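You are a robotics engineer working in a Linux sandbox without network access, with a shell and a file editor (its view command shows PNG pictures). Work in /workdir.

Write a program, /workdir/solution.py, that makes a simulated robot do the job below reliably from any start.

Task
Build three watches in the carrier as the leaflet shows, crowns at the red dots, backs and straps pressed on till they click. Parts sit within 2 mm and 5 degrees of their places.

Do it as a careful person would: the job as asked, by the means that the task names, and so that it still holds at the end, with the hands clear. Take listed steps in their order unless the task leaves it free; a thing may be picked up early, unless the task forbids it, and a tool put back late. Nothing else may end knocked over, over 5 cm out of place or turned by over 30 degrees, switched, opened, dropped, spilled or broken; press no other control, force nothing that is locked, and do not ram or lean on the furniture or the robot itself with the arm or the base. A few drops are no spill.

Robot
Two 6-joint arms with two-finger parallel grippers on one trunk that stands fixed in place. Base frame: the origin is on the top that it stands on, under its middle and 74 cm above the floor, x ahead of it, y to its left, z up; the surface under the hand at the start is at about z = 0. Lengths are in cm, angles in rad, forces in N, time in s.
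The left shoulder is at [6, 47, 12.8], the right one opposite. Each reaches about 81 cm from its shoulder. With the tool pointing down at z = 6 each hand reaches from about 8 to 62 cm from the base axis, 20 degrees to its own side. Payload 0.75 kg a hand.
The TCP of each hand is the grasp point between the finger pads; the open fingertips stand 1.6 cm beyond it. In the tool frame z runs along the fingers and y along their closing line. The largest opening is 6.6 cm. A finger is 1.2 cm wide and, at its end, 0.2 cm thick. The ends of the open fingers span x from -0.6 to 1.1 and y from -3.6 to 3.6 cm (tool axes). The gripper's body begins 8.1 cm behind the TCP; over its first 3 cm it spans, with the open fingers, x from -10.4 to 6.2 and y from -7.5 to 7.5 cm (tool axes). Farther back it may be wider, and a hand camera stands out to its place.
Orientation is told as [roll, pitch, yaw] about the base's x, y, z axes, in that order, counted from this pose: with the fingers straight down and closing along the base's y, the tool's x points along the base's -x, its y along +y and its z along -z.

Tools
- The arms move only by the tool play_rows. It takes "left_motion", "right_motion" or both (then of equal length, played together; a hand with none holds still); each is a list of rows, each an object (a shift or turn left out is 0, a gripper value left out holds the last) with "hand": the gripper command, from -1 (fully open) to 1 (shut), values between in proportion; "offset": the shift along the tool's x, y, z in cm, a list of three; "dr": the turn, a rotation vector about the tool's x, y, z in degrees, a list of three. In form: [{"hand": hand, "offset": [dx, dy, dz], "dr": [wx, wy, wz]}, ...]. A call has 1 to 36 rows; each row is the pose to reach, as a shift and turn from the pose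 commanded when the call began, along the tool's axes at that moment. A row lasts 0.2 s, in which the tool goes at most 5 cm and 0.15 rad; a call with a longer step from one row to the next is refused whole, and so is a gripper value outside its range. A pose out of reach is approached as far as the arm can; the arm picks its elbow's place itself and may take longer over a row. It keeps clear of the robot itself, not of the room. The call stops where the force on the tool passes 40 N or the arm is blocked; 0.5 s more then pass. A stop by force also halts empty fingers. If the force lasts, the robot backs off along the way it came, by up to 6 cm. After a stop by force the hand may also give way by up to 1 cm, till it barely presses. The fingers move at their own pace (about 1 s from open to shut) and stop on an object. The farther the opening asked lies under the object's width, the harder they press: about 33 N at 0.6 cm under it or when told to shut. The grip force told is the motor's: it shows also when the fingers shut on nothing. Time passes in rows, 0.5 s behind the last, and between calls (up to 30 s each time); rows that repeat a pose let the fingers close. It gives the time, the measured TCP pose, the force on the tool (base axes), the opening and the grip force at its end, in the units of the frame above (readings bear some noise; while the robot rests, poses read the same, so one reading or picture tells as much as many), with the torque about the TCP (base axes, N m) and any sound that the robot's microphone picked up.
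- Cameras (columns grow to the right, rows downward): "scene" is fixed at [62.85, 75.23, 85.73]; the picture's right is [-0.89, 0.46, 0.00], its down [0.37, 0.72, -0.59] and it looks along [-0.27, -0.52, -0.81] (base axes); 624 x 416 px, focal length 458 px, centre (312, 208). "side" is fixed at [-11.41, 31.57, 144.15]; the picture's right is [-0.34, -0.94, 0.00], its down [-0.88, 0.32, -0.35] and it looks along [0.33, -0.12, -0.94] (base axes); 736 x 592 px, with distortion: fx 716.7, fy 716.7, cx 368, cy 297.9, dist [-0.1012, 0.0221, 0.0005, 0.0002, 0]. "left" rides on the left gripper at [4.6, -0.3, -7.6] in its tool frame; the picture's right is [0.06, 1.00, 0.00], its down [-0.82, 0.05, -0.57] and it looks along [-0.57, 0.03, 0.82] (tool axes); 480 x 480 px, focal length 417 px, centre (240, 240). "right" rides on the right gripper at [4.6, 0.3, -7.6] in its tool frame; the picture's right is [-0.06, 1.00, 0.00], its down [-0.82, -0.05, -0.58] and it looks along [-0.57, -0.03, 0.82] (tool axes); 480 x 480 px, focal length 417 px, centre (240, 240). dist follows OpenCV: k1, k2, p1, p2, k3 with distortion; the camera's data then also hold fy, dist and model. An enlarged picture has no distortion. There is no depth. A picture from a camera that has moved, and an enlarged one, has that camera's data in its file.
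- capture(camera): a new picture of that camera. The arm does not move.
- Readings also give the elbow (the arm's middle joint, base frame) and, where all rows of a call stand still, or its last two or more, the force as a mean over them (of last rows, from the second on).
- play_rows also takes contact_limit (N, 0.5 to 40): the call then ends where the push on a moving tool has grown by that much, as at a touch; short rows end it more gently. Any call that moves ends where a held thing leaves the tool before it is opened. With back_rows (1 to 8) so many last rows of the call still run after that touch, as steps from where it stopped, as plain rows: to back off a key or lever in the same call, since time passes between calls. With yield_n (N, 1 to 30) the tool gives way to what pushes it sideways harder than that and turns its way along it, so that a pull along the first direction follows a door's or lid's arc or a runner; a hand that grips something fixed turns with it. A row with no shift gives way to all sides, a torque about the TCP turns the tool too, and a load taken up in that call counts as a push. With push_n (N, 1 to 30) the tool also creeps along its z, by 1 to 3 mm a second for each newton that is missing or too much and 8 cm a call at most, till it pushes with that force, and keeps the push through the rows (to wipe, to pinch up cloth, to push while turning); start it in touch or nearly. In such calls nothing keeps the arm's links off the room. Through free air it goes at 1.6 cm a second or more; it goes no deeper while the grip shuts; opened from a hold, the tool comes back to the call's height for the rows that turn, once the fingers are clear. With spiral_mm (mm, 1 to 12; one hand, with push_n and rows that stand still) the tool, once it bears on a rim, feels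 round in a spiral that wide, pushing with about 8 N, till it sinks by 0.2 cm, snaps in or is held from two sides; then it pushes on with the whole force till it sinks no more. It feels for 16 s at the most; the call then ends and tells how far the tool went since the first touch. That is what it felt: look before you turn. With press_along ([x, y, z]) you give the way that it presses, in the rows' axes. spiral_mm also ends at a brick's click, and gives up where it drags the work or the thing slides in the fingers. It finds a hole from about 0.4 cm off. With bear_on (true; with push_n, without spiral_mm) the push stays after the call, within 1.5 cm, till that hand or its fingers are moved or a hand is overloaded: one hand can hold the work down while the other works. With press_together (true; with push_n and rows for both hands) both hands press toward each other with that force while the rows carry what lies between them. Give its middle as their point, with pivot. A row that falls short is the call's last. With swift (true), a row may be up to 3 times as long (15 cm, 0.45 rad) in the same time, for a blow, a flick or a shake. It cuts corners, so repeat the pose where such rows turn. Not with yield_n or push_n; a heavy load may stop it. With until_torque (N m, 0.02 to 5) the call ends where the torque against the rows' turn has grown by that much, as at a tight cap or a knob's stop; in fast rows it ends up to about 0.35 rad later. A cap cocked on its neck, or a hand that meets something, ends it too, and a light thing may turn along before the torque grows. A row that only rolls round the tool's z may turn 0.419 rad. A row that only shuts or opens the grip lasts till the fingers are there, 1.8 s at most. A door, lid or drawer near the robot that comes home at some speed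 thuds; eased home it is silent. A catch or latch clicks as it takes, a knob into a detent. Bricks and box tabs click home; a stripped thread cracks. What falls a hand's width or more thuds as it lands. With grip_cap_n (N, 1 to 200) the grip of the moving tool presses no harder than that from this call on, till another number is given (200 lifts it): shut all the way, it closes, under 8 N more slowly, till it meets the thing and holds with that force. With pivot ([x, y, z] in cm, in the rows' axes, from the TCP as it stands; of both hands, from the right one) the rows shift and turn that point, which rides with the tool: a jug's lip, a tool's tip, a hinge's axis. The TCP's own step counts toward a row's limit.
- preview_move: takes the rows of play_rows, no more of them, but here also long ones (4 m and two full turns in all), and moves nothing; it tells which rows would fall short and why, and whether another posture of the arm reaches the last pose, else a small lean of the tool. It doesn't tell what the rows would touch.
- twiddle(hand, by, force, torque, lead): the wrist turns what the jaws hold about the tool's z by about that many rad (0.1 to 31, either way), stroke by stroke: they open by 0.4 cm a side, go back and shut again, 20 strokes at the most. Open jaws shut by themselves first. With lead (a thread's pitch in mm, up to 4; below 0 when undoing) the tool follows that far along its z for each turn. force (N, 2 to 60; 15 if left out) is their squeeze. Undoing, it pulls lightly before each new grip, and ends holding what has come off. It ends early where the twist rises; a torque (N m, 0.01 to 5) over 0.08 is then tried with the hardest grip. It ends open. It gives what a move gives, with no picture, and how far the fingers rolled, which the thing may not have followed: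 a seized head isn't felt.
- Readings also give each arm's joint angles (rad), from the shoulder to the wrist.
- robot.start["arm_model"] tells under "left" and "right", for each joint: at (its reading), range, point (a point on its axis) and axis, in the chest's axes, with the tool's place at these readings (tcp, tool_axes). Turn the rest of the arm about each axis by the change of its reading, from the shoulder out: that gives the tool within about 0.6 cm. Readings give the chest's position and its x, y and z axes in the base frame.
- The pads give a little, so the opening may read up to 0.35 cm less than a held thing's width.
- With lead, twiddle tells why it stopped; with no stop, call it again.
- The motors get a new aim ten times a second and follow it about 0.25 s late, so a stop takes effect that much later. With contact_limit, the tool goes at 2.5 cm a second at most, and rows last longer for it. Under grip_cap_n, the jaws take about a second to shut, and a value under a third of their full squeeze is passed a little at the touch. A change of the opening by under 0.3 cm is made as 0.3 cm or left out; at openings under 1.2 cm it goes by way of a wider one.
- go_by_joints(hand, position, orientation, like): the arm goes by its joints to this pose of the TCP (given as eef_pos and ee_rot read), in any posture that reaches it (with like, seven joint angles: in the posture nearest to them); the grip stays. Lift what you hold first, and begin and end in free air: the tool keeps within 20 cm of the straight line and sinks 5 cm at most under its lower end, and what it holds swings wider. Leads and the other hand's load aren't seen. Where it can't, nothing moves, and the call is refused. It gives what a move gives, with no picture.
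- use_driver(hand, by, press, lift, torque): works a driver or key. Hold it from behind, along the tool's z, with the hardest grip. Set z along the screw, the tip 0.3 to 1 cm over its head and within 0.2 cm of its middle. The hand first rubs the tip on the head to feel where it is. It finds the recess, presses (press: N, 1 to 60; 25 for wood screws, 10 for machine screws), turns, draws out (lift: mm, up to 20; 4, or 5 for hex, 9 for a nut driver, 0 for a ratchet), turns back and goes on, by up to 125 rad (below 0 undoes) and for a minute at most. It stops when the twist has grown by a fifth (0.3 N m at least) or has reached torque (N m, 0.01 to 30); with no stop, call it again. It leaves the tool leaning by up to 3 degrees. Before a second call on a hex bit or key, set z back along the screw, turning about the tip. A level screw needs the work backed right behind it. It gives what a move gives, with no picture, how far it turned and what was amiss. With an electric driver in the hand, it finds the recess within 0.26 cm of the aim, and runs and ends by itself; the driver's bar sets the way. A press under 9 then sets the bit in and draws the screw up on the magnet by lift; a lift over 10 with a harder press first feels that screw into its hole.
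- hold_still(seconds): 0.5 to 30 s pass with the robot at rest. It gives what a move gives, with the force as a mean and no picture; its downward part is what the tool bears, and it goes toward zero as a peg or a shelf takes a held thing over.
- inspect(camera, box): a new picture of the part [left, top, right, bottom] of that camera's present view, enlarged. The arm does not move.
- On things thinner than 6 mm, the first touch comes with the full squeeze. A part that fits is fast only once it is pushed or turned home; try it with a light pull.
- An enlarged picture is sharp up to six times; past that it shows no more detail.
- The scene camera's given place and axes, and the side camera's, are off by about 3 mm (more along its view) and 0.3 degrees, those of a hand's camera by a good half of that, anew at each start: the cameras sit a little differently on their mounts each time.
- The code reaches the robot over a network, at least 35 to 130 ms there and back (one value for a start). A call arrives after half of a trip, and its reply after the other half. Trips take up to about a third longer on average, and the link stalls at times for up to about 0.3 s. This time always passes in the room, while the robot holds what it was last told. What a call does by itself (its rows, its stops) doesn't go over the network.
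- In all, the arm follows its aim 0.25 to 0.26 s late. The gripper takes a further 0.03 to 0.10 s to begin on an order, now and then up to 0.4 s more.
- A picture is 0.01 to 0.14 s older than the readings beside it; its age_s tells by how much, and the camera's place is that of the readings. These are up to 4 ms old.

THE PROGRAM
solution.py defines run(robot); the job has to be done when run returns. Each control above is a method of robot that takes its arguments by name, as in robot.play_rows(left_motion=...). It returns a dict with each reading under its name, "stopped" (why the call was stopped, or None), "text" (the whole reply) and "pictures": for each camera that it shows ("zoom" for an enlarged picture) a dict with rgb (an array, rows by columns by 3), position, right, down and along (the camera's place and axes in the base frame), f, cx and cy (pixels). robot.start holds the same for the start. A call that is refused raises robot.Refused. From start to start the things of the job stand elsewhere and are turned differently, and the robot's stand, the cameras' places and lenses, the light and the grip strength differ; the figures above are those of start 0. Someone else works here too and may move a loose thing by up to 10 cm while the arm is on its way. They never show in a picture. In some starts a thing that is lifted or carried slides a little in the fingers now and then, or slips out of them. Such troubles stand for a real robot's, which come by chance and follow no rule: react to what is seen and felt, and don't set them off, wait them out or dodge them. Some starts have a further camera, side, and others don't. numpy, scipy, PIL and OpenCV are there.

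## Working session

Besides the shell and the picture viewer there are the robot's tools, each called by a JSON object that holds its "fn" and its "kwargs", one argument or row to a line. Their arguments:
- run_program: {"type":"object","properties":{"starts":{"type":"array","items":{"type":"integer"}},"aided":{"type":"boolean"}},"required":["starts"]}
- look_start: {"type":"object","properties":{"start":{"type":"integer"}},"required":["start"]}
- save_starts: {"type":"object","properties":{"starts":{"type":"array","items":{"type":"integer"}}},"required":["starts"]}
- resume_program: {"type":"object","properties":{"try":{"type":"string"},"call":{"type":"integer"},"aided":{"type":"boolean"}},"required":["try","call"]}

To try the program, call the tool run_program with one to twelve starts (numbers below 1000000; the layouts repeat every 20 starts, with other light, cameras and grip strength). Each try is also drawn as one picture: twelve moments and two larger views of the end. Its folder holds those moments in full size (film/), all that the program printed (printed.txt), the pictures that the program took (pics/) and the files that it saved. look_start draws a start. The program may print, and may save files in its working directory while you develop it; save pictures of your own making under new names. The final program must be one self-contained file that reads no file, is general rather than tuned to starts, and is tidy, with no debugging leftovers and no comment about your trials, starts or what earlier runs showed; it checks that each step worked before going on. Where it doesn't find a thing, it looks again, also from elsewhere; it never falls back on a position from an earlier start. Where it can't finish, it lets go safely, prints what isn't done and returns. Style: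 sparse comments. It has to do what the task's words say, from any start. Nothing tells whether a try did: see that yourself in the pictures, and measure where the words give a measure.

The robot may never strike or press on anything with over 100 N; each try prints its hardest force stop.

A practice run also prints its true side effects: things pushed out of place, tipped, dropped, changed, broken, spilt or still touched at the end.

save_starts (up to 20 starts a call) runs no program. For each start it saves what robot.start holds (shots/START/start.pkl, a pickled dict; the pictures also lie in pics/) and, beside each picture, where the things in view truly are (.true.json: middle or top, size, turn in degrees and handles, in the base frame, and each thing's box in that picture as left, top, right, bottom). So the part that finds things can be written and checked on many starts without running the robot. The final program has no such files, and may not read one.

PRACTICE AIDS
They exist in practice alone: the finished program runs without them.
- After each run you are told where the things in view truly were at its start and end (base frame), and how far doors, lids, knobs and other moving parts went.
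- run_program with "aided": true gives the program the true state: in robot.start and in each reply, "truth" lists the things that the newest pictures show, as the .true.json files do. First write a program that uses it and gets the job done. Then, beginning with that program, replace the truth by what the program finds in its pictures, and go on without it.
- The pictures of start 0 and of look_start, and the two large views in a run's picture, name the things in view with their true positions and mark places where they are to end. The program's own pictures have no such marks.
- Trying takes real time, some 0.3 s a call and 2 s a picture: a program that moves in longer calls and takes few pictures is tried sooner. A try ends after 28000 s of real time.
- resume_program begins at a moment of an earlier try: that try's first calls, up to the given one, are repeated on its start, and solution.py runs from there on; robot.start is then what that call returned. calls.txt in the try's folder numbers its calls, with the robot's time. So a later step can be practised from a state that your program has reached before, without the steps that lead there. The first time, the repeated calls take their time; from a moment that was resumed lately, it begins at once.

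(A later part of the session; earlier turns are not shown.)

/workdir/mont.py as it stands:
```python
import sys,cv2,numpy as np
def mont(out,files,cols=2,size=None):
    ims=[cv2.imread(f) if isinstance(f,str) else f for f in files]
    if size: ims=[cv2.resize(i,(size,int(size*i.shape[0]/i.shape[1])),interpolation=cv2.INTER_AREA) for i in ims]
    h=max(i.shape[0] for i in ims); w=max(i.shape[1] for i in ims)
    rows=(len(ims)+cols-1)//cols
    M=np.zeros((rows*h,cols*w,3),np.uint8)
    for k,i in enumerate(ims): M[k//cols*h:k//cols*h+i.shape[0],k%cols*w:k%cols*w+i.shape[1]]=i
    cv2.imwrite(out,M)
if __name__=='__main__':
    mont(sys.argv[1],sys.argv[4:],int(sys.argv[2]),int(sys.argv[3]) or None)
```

View /workdir/v/a.png

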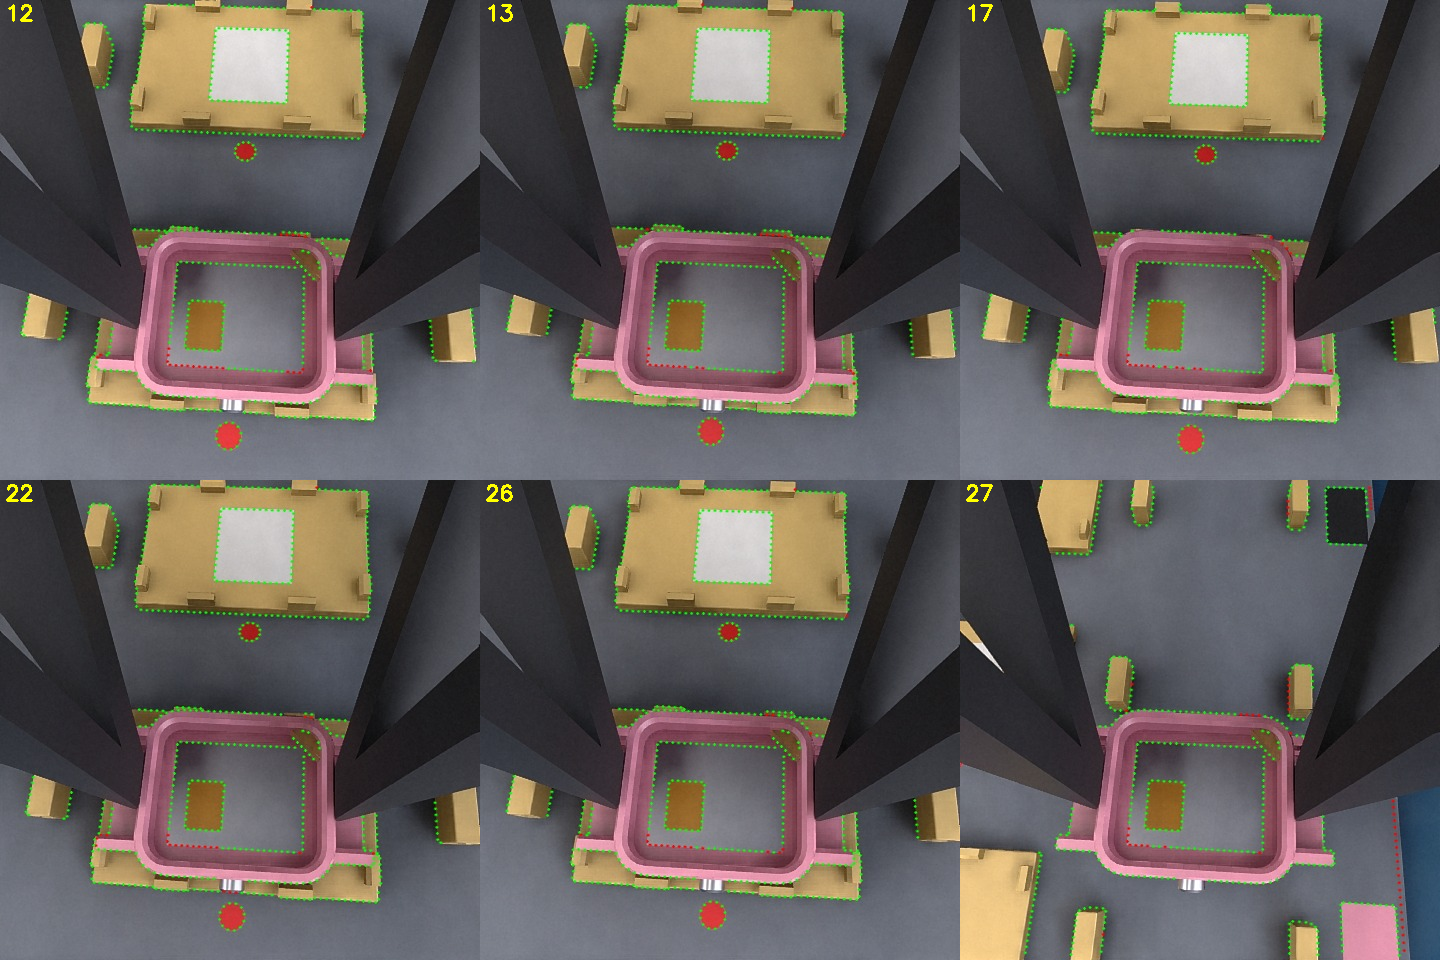

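```bash
cd /workdir && cat > st1.py <<'P'
import re,glob,sys,numpy as np
np.set_printoptions(suppress=True,linewidth=200)
out={}
for f in sorted(glob.glob('runs/%s*/log.txt'%sys.argv[1])):
    L=[l for l in open(f) if 'fit p' not in l]
    cur=None
    for l in L:
        m=re.search(r'picked (\w+) .* watch (\w+) heading (\S+) lean (\d+)',l)
        if m: cur=[m.group(1),m.group(2)[0],m.group(3),m.group(4),[]]; continue
        m=re.search(r'servo (\w+) p\d+ \[(.*?)\] \[(.*?)\] r (\d+)',l)
        if m and cur: cur[4].append((m.group(1)[0],np.array(m.group(2).split(),float),int(m.group(4))))
        m=re.search(r'seen p\d+ (\w+) \[(.*?)\] \[(.*?)\] (\w+)',l)
        if m and cur:
            if m.group(4)!='away': out.setdefault(cur[0],[]).append('%s %s h%s l%s r%d | %s | seen %s %s'%(f[14:16],cur[1],cur[2],cur[3],cur[4][-1][2],' '.join('%s%s'%(a,b) for a,b,_ in cur[4][:6]),m.group(2),m.group(4)))
            cur=None
for k in sys.argv[2].split(','):
    print(k); print('\n'.join(out.get(k,[])))
P
python st1.py 041 case,back,board | cut -c1-220
```

```text
case
25 l h-0 l18 r60 | T[ 0.01 -0.02 -0.11] T[ 0.03 -0.03  0.05] | seen 0.03 0.03 0.01 True
25 l h-0 l0 r46 | T[-0.    0.   -0.13] T[ 0.01 -0.02  0.07] | seen  0.05  0.01 -0.1  True
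25 l h-0 l6 r53 | T[-0.04 -0.06  0.09] F[0.05 0.01 0.13] T[-0.01 -0.03  0.  ] F[0.08 0.08 0.15] T[-0.02 -0.07  0.01] T[-0.04  0.04 -0.  ] | seen -0.03 -0.04  0.   True
31 l h-0 l12 r59 | T[-0.05  0.01 -0.04] F[-0.05 -0.01  0.14] T[ 0.05  0.05 -0.12] T[0.06 0.02 0.04] | seen  0.01 -0.    0.01 True
31 l h-0 l0 r44 | T[0.01 0.08 0.01] T[-0.04  0.09  0.11] | seen -0.   -0.05 -0.05 True
31 l h-0 l0 r51 | T[0.06 0.03 0.09] T[0.01 0.07 0.03] | seen -0.06  0.    0.02 True
40 l h-0 l6 r53 | T[-0.02  0.    0.08] T[-0.04  0.07  0.08] | seen -0.07 -0.04  0.03 True
40 l h-0 l0 r41 | T[-0.   -0.03 -0.02] F[ 0.02 -0.    0.15] T[ 0.01 -0.   -0.08] T[ 0.03 -0.04  0.02] | seen  0.05  0.04 -0.04 True
40 l h-0 l0 r47 | T[0.01 0.06 0.03] T[-0.06  0.03  0.03] | seen -0.02 -0.05  0.02 True
43 r h-0 l0 r41 | T[-0.   -0.    0.04] T[0.02 0.07 0.08] | seen -0.06  0.03  0.02 True
43 l h-0 l12 r57 | T[-0.03 -0.06  0.1 ] T[-0.13  0.06  0.11] | seen -0.   -0.03 -0.06 True
43 r h-0 l0 r47 | T[0.02 0.04 0.07] T[0.04 0.02 0.02] | seen -0.01  0.05  0.01 True
47 l h-0 l0 r49 | T[ 0.04 -0.01  0.09] T[0.05 0.01 0.07] | seen 0.02 0.05 0.03 True
47 l h-0 l0 r35 | T[-0.03  0.05  0.04] T[-0.06  0.06  0.07] | seen -0.04 -0.03 -0.03 True
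47 l h-0 l12 r42 | T[-0.04  0.03  0.06] T[-0.   -0.02  0.11] | seen  0.02 -0.    0.02 True
58 r h-0 l12 r49 | T[ 0.03 -0.04  0.08] F[0.01 0.06 0.17] T[-0.    0.06  0.19] T[-0.05  0.01  0.11] | seen -0.03  0.03  0.01 True
58 l h90 l0 r49 | T[ 0.03 -0.01  0.03] T[0.   0.04 0.06] | seen -0.04  0.04 -0.06 True
58 l h-0 l0 r55 | T[-0.02  0.01 -0.11] T[-0.02 -0.01  0.01] | seen  0.02 -0.01  0.01 True
back
25 r h180 l0 r46 | T[0.03 0.07 0.04] T[0.01 0.02 0.03] | seen -0.01  0.01  0.11 True
25 r h180 l6 r53 | T[0.07 0.   0.01] T[-0.02  0.04  0.11] | seen -0.04  0.02  0.09 True
31 r h180 l0 r44 | T[ 0.07 -0.03  0.01] T[ 0.01 -0.02 -0.  ] | seen -0.02  0.02  0.1  True
31 l h-0 l0 r44 | T[ 0.    0.01 -0.11] T[ 0.09 -0.07  0.06] | seen 0.04 0.04 0.13 True
31 r h180 l0 r51 | T[ 0.03 -0.01  0.02] T[ 0.04 -0.03 -0.02] | seen -0.    0.02  0.1  True
40 r h180 l12 r57 | T[0.01 0.06 0.2 ] T[-0.02 -0.   -0.01] | seen -0.04 -0.02  0.09 True
40 l h90 l0 r41 | T[ 0.03  0.01 -0.09] T[ 0.01 -0.04  0.1 ] | seen  0.01 -0.03  0.11 True
40 l h180 l0 r47 | T[ 0.01 -0.02  0.09] T[ 0.05 -0.04  0.01] | seen 0.01 0.02 0.15 True
43 r h180 l0 r41 | T[-0.05  0.03  0.01] T[0.02 0.09 0.11] | seen -0.06  0.02  0.09 True
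43 r h90 l6 r53 | T[0.   0.02 0.07] T[-0.01  0.01 -0.02] | seen -0.02 -0.04  0.13 True
43 r h180 l0 r47 | T[-0.04  0.04  0.02] T[0.01 0.02 0.06] | seen -0.03  0.01  0.12 True
47 r h180 l0 r53 | T[0.   0.03 0.04] T[0.01 0.01 0.02] | seen -0.01 -0.02  0.16 True
47 l h-0 l0 r35 | T[-0.02 -0.01  0.05] T[0.02 0.05 0.11] | seen 0.03 0.03 0.13 True
47 l h-0 l0 r42 | T[-0.02  0.05 -0.  ] T[0.04 0.01 0.04] | seen  0.03 -0.02  0.15 True
58 r h180 l0 r49 | T[0.02 0.01 0.02] T[ 0.   -0.01  0.05] | seen -0.02  0.01  0.11 True
58 l h180 l6 r49 | T[ 0.01  0.04 -0.01] T[0.06 0.01 0.14] | seen -0.07  0.02  0.1  True
58 r h180 l6 r55 | T[-0.03 -0.03  0.  ] T[-0.04 -0.01 -0.01] | seen -0.02 -0.03  0.11 True
board
25 r h90 l0 r45 | T[ 0.01 -0.02 -0.01] T[0.06 0.12 0.1 ] | seen  0.01 -0.04  0.03 True
25 l h90 l0 r46 | T[ 0.04 -0.05  0.02] T[ 0.    0.06 -0.03] | seen  0.03 -0.03  0.06 True
25 l h90 l0 r52 | T[-0.02 -0.04 -0.02] T[-0.07  0.03 -0.05] | seen -0.03 -0.04  0.06 True
31 r h90 l0 r44 | T[ 0.01 -0.04  0.01] T[0.1  0.07 0.12] | seen  0.01 -0.05  0.04 True
31 l h90 l0 r44 | T[-0.05  0.02  0.02] T[-0.01  0.02  0.11] | seen -0.04 -0.03  0.07 True
31 l h90 l0 r51 | T[ 0.04 -0.    0.08] T[-0.07  0.01 -0.09] | seen -0.01 -0.04  0.1  True
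40 l h90 l0 r53 | T[-0.02 -0.05  0.08] T[-0.03 -0.01 -0.12] | seen  0.03 -0.04  0.06 True
40 l h90 l0 r41 | T[-0.02 -0.04  0.06] T[ 0.1  -0.06  0.15] | seen 0.04 0.03 0.01 True
40 l h90 l0 r47 | T[-0.    0.02 -0.12] T[ 0.09 -0.1   0.11] | seen -0.03 -0.02  0.06 True
43 r h90 l0 r41 | T[0.03 0.01 0.02] T[0.09 0.02 0.08] | seen -0.04  0.    0.05 True
43 l h-90 l12 r57 | T[-0.01 -0.07  0.04] T[-0.02 -0.06  0.16] | seen 0.   0.03 0.05 True
43 r h90 l0 r47 | T[ 0.05 -0.01  0.06] T[0.08 0.08 0.13] | seen  0.01 -0.03  0.04 True
47 l h90 l0 r49 | T[ 0.01 -0.01 -0.04] T[-0.03  0.08 -0.12] | seen -0.02 -0.04  0.04 True
47 l h90 l0 r35 | T[-0.06 -0.01  0.08] T[0.06 0.01 0.14] | seen -0.03 -0.01  0.07 True
47 l h90 l0 r42 | T[-0.02 -0.05 -0.01] T[ 0.1  -0.04  0.06] | seen -0.   -0.01  0.08 True
58 r h90 l0 r48 | T[-0.01  0.04  0.02] T[0.03 0.05 0.08] | seen -0.04  0.01  0.03 True
58 l h90 l0 r49 | T[ 0.05 -0.02  0.02] T[-0.03 -0.03 -0.06] | seen  0.01 -0.03  0.03 True
58 l h90 l6 r55 | T[ 0.   -0.01 -0.02] T[-0.04  0.02  0.14] | seen  0.   -0.04  0.04 True
```

```bash
cd /workdir; grep -B8 -A3 "c457\]   ! put" runs/041_start40/log.txt | cut -c1-140; echo; grep -B8 "c569\]   ! servo" runs/041_start40/log.txt | cut -c1-140; echo;  grep -B6 "c489\]   ! servo" runs/041_start40/log.txt | cut -c1-140; echo; grep -B7 "c682\]   ! press" runs/041_start47/log.txt | cut -c1-140;  grep -A12 "c682\]   ! press" runs/041_start47/log.txt | cut -c1-140; echo; tail -8 runs/041_start43/log.txt | cut -c1-140; echo; tail -12 runs/041_start58/log.txt | cut -c1-140
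```

```text
[ 618 c453]     fit p182 back share 0.98 n 185 err 0.40 moved [ 0.    0.05 -0.02] [ 0.1  0.2 -0.1]
[ 618 c453]   servo True p182 [-0.1  -0.04  0.09] [-0.2  0.2 -0.4] r 25
[ 620 c454]    fingers 0.00 -> 4.45 7.6 [ 18.7  -25.67   1.69  66.07]
[ 621 c455]  picked back of the black watch right heading 180 lean 6 opening 4.45 7.9 [-0.07 -0.    0.09] [ 0.  -0.2  0. ]
[ 626 c457]     fit p183 carrier share 0.55 n 128 err 0.66 moved [ 0.1  -0.05  0.17] [ 1.  -0.2 -0.2]
[ 626 c457]     fit p183 carrier share 0.56 n 129 err 0.67 moved [ 0.1  -0.05  0.17] [ 1.  -0.2 -0.2]
[ 626 c457]     fit p183 back share 0.99 n 156 err 0.41 moved [ 0.01  0.   -0.  ] [ 0.   0.  -0.1]
[ 626 c457]     fit p183 carrier share 0.55 n 127 err 0.66 moved [ 0. -0.  0.] [ 0. -0. -0.]
[ 626 c457]   ! put the carrier is not where it was
[ 627 c458]    fingers 0.00 -> 4.45 7.8 [25.27  6.07  4.78 89.43]
[ 629 c460]     fit p184 carrier share 0.56 n 122 err 0.69 moved [ 0.14 -0.06  0.23] [ 1.  -0.4 -0.4]
[ 629 c460]     fit p184 carrier share 0.56 n 122 err 0.69 moved [ 0.14 -0.06  0.23] [ 0.9 -0.4 -0.4]

[ 793 c564]    fingers 0.00 -> 4.45 6.4 [ 24.07 -11.72   1.71  67.1 ]
[ 795 c565]  picked back of the white watch right heading 180 lean 6 opening 4.45 6.2 [-0.07  0.    0.04] [-0.  -0.2  0. ]
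[ 798 c567]     fit p215 carrier share 0.56 n 124 err 0.63 moved [-0.03  0.02 -0.07] [-0.   0.2  0.2]
[ 798 c567]     fit p215 carrier share 0.56 n 125 err 0.63 moved [-0.03  0.02 -0.07] [-0.   0.2  0.2]
[ 798 c567]     fit p215 back share 0.96 n 211 err 0.45 moved [0.02 0.   0.  ] [-0.1  0.3 -0.2]
[ 798 c567]     fit p215 carrier share 0.56 n 125 err 0.63 moved [-0.  0. -0.] [-0.  0.  0.]
[ 800 c569]     fit p216 back share 0.97 n 218 err 0.47 moved [-0.    0.   -0.01] [ 0.  0. -0.]
[ 800 c569]     fit p216 carrier share 0.50 n 121 err 0.64 moved [0.06 0.04 0.04] [ 0.3 -0.1 -0.3]
[ 800 c569]   ! servo the carrier is not where it was

[ 676 c484]    fingers 4.82 -> 4.96 0.1 [ 25.52   6.11   3.52 -89.06]
[ 679 c487]     fit p190 carrier share 0.59 n 90 err 0.36 moved [-0.01 -0.   -0.01] [ 0.1 -0.  -0. ]
[ 679 c487]     fit p190 back share 0.60 n 52 err 0.56 moved [0.   0.   0.05] [0.1 0.  0.1]
[ 679 c487]   servo True p190 [-0.04 -0.05 -0.07] [-0.3  0.4  0. ] r 46
[ 680 c489]     fit p191 carrier share 0.66 n 101 err 0.52 moved [-0.01  0.01  0.06] [-0.1  0.2  0.1]
[ 680 c489]     fit p191 back share 0.47 n 61 err 0.65 moved [-0.05  0.02  0.11] [ 0.3 -0.  -1.2]
[ 680 c489]   ! servo the back of the black watch is not where it was put

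[ 898 c678]    EVENT  ['heard: snap']
[ 898 c678]    press [0.2, 1.3, 23.4] [ 24.25  17.57   2.44 -89.42]
[ 899 c679]    press [1.6, -1.6, -1.9] [ 24.19  17.6    2.52 -89.38]
[ 903 c682]     fit p263 carrier share 0.96 n 338 err 0.54 moved [ 0.02 -0.05  0.02] [ 0.2  0.2 -0.1]
[ 903 c682]     fit p263 case share 0.66 n 32 err 0.33 moved [-0. -0. -0.] [-0.  -0.   0.2]
[ 903 c682]     fit p263 buckle share 0.63 n 24 err 0.63 moved [-0.09  0.   -0.07] [-0.1  0.3  0.9]
[ 903 c682]     fit p263 buckle share 0.58 n 21 err 0.49 moved [-0.11 -0.   -0.03] [ 0.4 -0.6  1.3]
[ 903 c682]   ! press the buckle strap of the black watch is not where it was let go
[ 903 c682]   ! press the buckle strap of the black watch is not where it was let go
[ 903 c686]   TRUTH buckle black [18.1, 18.0, 2.2] y-90.0 t0; white [35.2, -9.3, 1.4] y-95.0 t0; pink [18.0, 1.9, 2.2] y-90.0 t0 trail [[24.
[ 917 c690]   guess [ 22.53  17.55   2.09 -89.88]
[ 935 c694]   guess [ 22.24  17.47   2.07 -90.01]
[ 954 c699]   guess [ 35.98 -31.71   1.25 -86.34]

[1104 c738]    press [7.4, 10.4, 23.4] [ 35.71  -3.     2.34 -84.41]
[1106 c739]    press [-1.4, -1.5, -2.5] [ 35.67  -3.04   2.36 -84.65]
[1110 c742]     fit p274 carrier share 0.88 n 265 err 0.46 moved [-0.09  0.35  0.04] [ 0.1  0.1 -0.4]
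[1110 c742]     fit p274 case share 0.75 n 32 err 0.83 moved [ 0.  0. -0.] [-0.  0. -0.]
[1110 c742]     fit p274 holed share 1.00 n 21 err 0.28 moved [-0.11 -0.   -0.15] [ 0.1  1.4 -0.5]
[1110 c742]     fit p274 holed share 1.00 n 21 err 0.12 moved [-0.17 -0.   -0.11] [ 0.6  2.8 -1. ]
[1110 c742]   ! press the holed strap of the black watch is not where it was let go
[1110 c746]   TRUTH holed black [43.2, -2.0, 2.1] y-90.0 t0; white [41.4, -38.5, 1.3] y-112.0 t0; pink [43.3, -18.2, 2.1] y-91.0 t0 trail [[

[1069 c714]  seen p257 buckle [-0.01  0.08  0.01] [ 1.8  1.9 -0.5] True
[1069 c714]  pressed buckle strap of the white watch True
[1069 c714] INSTALL buckle strap of the white watch True real 779
[1069 c714]   guess [  34.85  -34.9     1.09 -111.21]
[1083 c718]   guess [  35.46  -35.16    1.47 -111.16]
[1091 c720]   guess [  34.86  -34.91    1.16 -111.19]
[1097 c722]   guess [  34.86  -34.91    1.16 -111.19]
[1103 c724]   guess [  34.86  -34.91    1.16 -111.19]
[1119 c728]   guess [  34.94  -34.75    1.11 -111.36]
[1129 c730]   guess [  34.94  -34.75    1.1  -111.37]
[1135 c732]   guess [  34.94  -34.75    1.1  -111.38]
[1142 c734]   guess [  34.94  -34.75    1.1  -111.38]
```

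```bash
cd /workdir && python - <<'P'
import cv2
from mont import mont
ims=[]
for r,n in (('40',183),('40',216),('40',191),('47',263),('43',274),('58',257)):
    im=cv2.imread(f'runs/041_start{r}/o{n:03d}.jpg'); cv2.putText(im,f'{r}/{n}',(5,20),0,.7,(0,255,255),2); ims.append(im)
mont('v/a.png',ims,3)
P
ls runs/041_start58/pics/*.png | tail -12
```

```text
runs/041_start58/pics/771_right.png
runs/041_start58/pics/774_right.png
runs/041_start58/pics/776_right.png
runs/041_start58/pics/778_right.png
runs/041_start58/pics/780_right.png
runs/041_start58/pics/782_right.png
runs/041_start58/pics/784_right.png
runs/041_start58/pics/786_right.png
runs/041_start58/pics/788_right.png
runs/041_start58/pics/791_right.png
runs/041_start58/pics/793_right.png
runs/041_start58/pics/795_right.png
```

View /workdir/v/a.png

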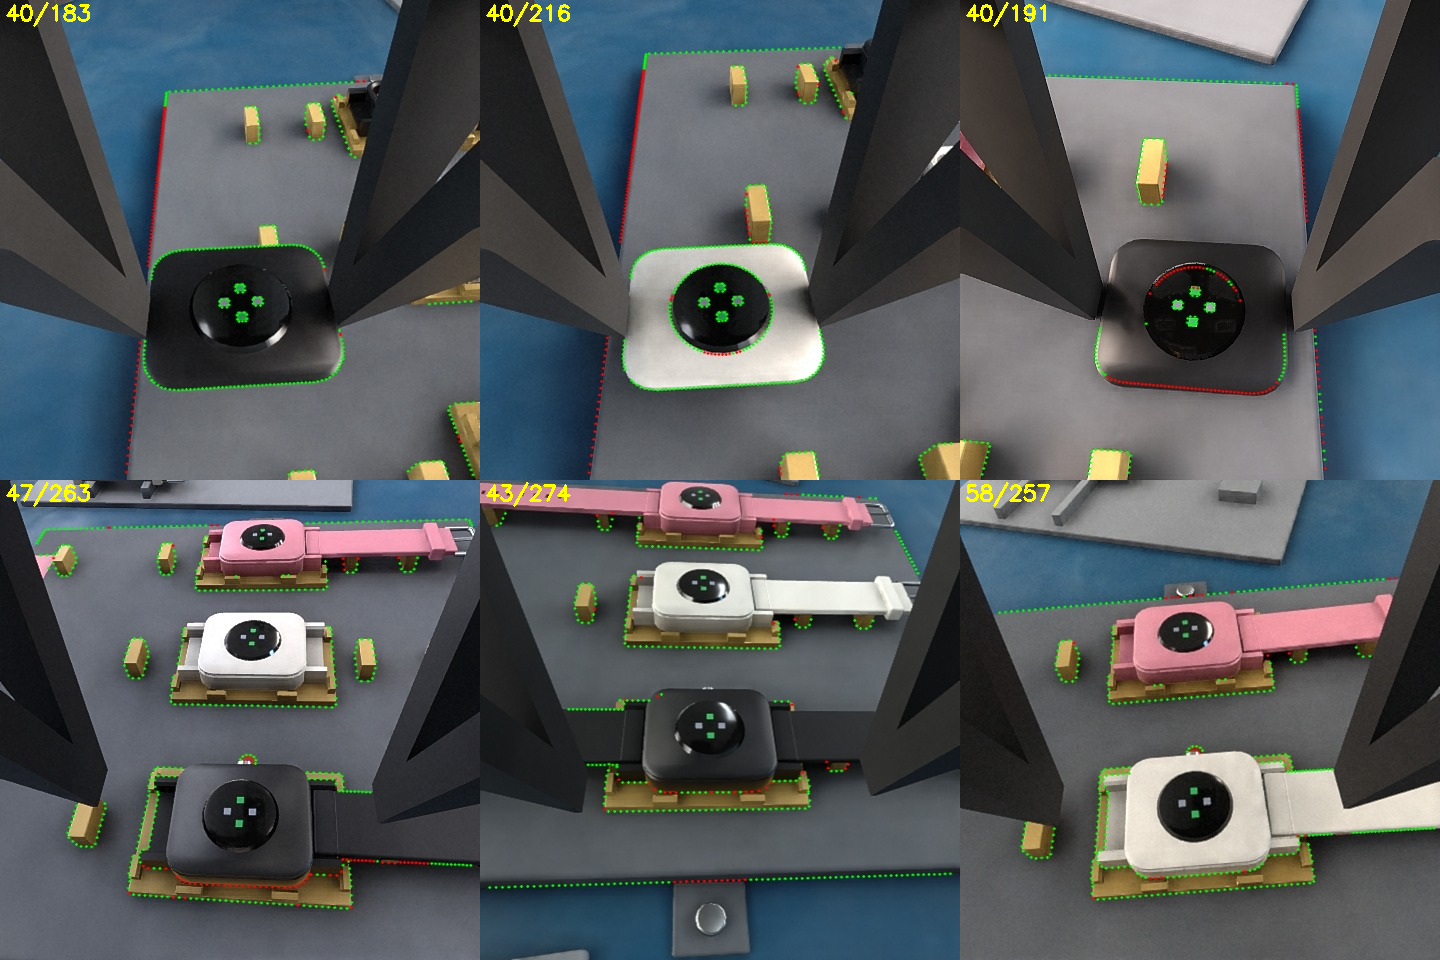

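```bash
cd /workdir && ls runs/041_start25/pics/*.png | sed -n '176,190p'; grep -A12 "c437\]" runs/041_start25/log.txt | cut -c1-160 | head -20; grep -B6 "c438\]   ! put" runs/041_start25/log.txt | cut -c1-160; python - <<'P'
import cv2,glob
from mont import mont
ims=[]
fs=sorted(glob.glob('runs/041_start58/pics/*.png'))[-12:-6]
for f in fs:
    im=cv2.imread(f)[::-1,::-1].copy(); cv2.putText(im,f[-13:],(5,20),0,.7,(0,255,255),2); ims.append(im)
mont('v/a.png',ims,3)
P
```

```text
runs/041_start25/pics/470_left.png
runs/041_start25/pics/474_left.png
runs/041_start25/pics/476_left.png
runs/041_start25/pics/478_left.png
runs/041_start25/pics/480_left.png
runs/041_start25/pics/487_left.png
runs/041_start25/pics/489_scene.png
runs/041_start25/pics/490_side.png
runs/041_start25/pics/491_left.png
runs/041_start25/pics/492_right.png
runs/041_start25/pics/495_right.png
runs/041_start25/pics/498_left.png
runs/041_start25/pics/501_right.png
runs/041_start25/pics/504_right.png
runs/041_start25/pics/507_left.png
[ 633 c437]  picked back of the black watch left heading -0 lean 6 opening 4.45 6.9 [-0.04 -0.    0.02] [ 0.  -0.2 -0. ]
[ 636 c438]    EVENT stopped in row 12 (left hand): the held thing left the tool; the commanded pose is now the []
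[ 636 c438]   ! put the left arm was stopped: stopped in row 12 (left hand): the held thing left the tool; the commanded pose is now the measured one
[ 638 c439]    fingers 0.00 -> 1.03 0.1 [ 30.17   8.34   4.93 -92.45]
[ 641 c442]     fit p177 carrier share 0.37 n 64 err 0.39 moved [ 0.34 -0.37 -0.03] [-1.1  0.3 -0.5]
[ 641 c442]     fit p177 carrier share 0.37 n 64 err 0.39 moved [ 0.34 -0.37 -0.03] [-1.2  0.3 -0.5]
[ 641 c442]   ! put the back of the black watch has slipped from the fingers
[ 642 c443]    fingers 0.00 -> 0.0 13.7 [ 23.95   4.5    4.04 -92.43]
[ 642 c447]   TRUTH back black [28.5, 4.7, 2.0] y-105.0 t30; white [20.1, -28.7, 1.6] y-78.0 t0; pink [30.0, -8.0, 2.6] y-90.0 t0 trail [[22.0, -0.0], [22.0, 0.
[ 904 c517]   ! find the back of the black watch was not found
[ 904 c517] INSTALL back of the black watch False real 690
[ 904 c517]   guess [ 21.05 -29.27   1.5  -79.01]
[ 917 c520] FOUND back of the white watch [ 20.88 -29.24   1.49 -78.72] p209
[ 630 c435]     fit p176 carrier share 0.66 n 107 err 0.61 moved [-0.02 -0.    0.03] [-0.   0.1 -0. ]
[ 630 c435]     fit p176 back share 0.92 n 174 err 0.43 moved [ 0.01  0.   -0.02] [ 0.  -0.1  0. ]
[ 630 c435]   servo True p176 [-0.15  0.05  0.01] [ 0.2  0.1 -0.5] r 53
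[ 631 c436]    fingers 0.00 -> 4.45 7.3 [ 20.75  -3.82   0.65 -92.3 ]
[ 633 c437]  picked back of the black watch left heading -0 lean 6 opening 4.45 6.9 [-0.04 -0.    0.02] [ 0.  -0.2 -0. ]
[ 636 c438]    EVENT stopped in row 12 (left hand): the held thing left the tool; the commanded pose is now the []
[ 636 c438]   ! put the left arm was stopped: stopped in row 12 (left hand): the held thing left the tool; the commanded pose is now the measured one
```

View /workdir/v/a.png

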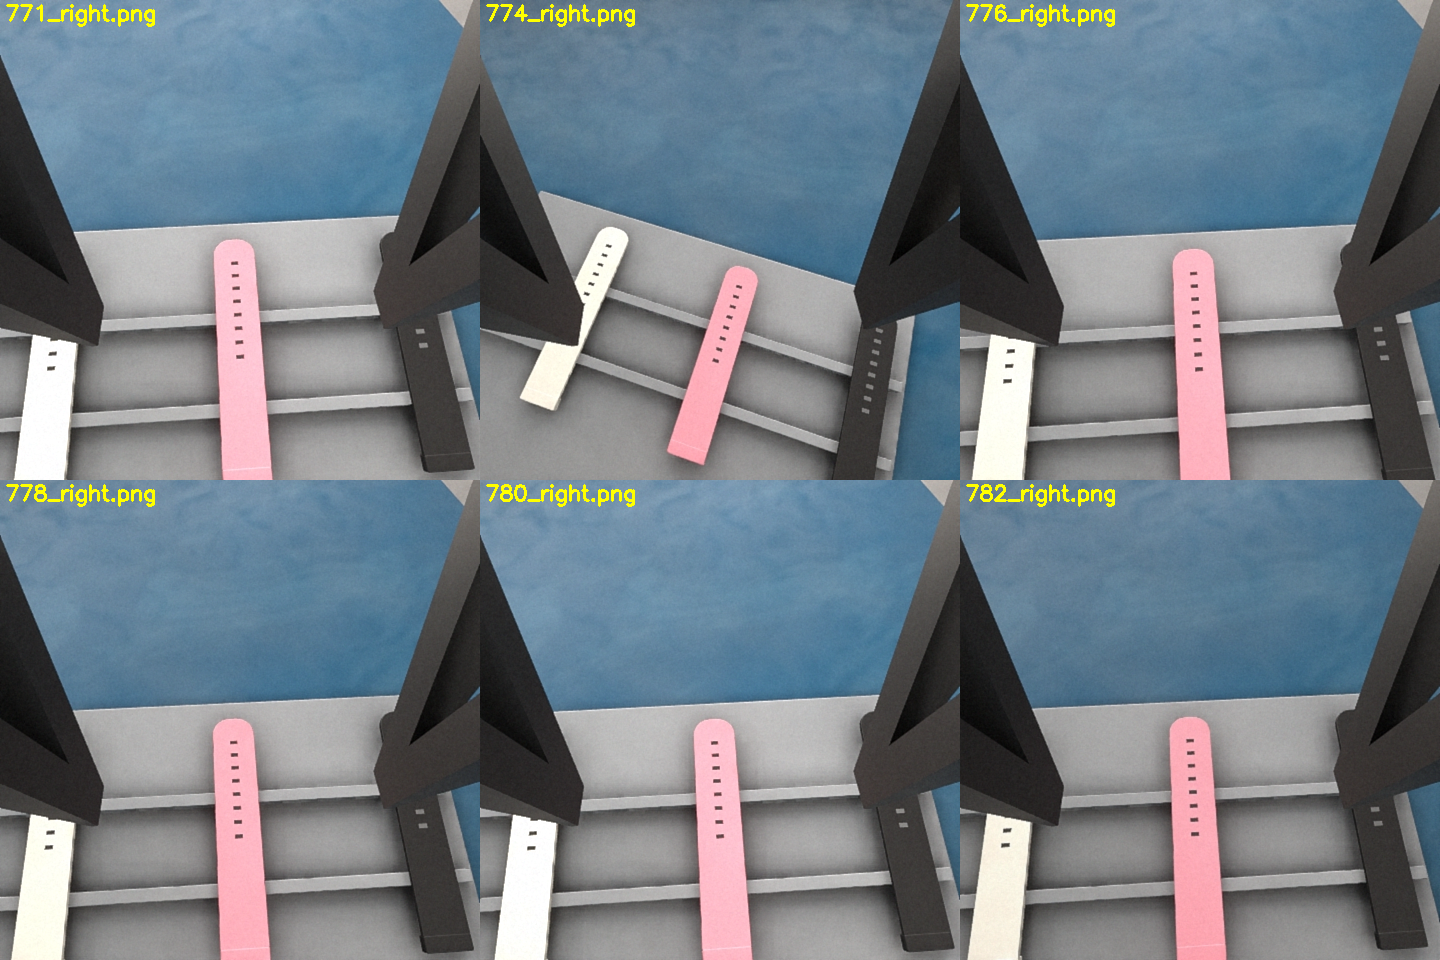

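```bash
cd /workdir && python - <<'P'
import cv2,glob
from mont import mont
ims=[]
for f in ['491_left','495_right','498_left','501_right','504_right','507_left']:
    im=cv2.imread(f'runs/041_start25/pics/{f}.png')[::-1,::-1].copy(); cv2.putText(im,f,(5,20),0,.7,(0,255,255),2); ims.append(im)
mont('v/a.png',ims,3)
P
```

```text
(no output)
```

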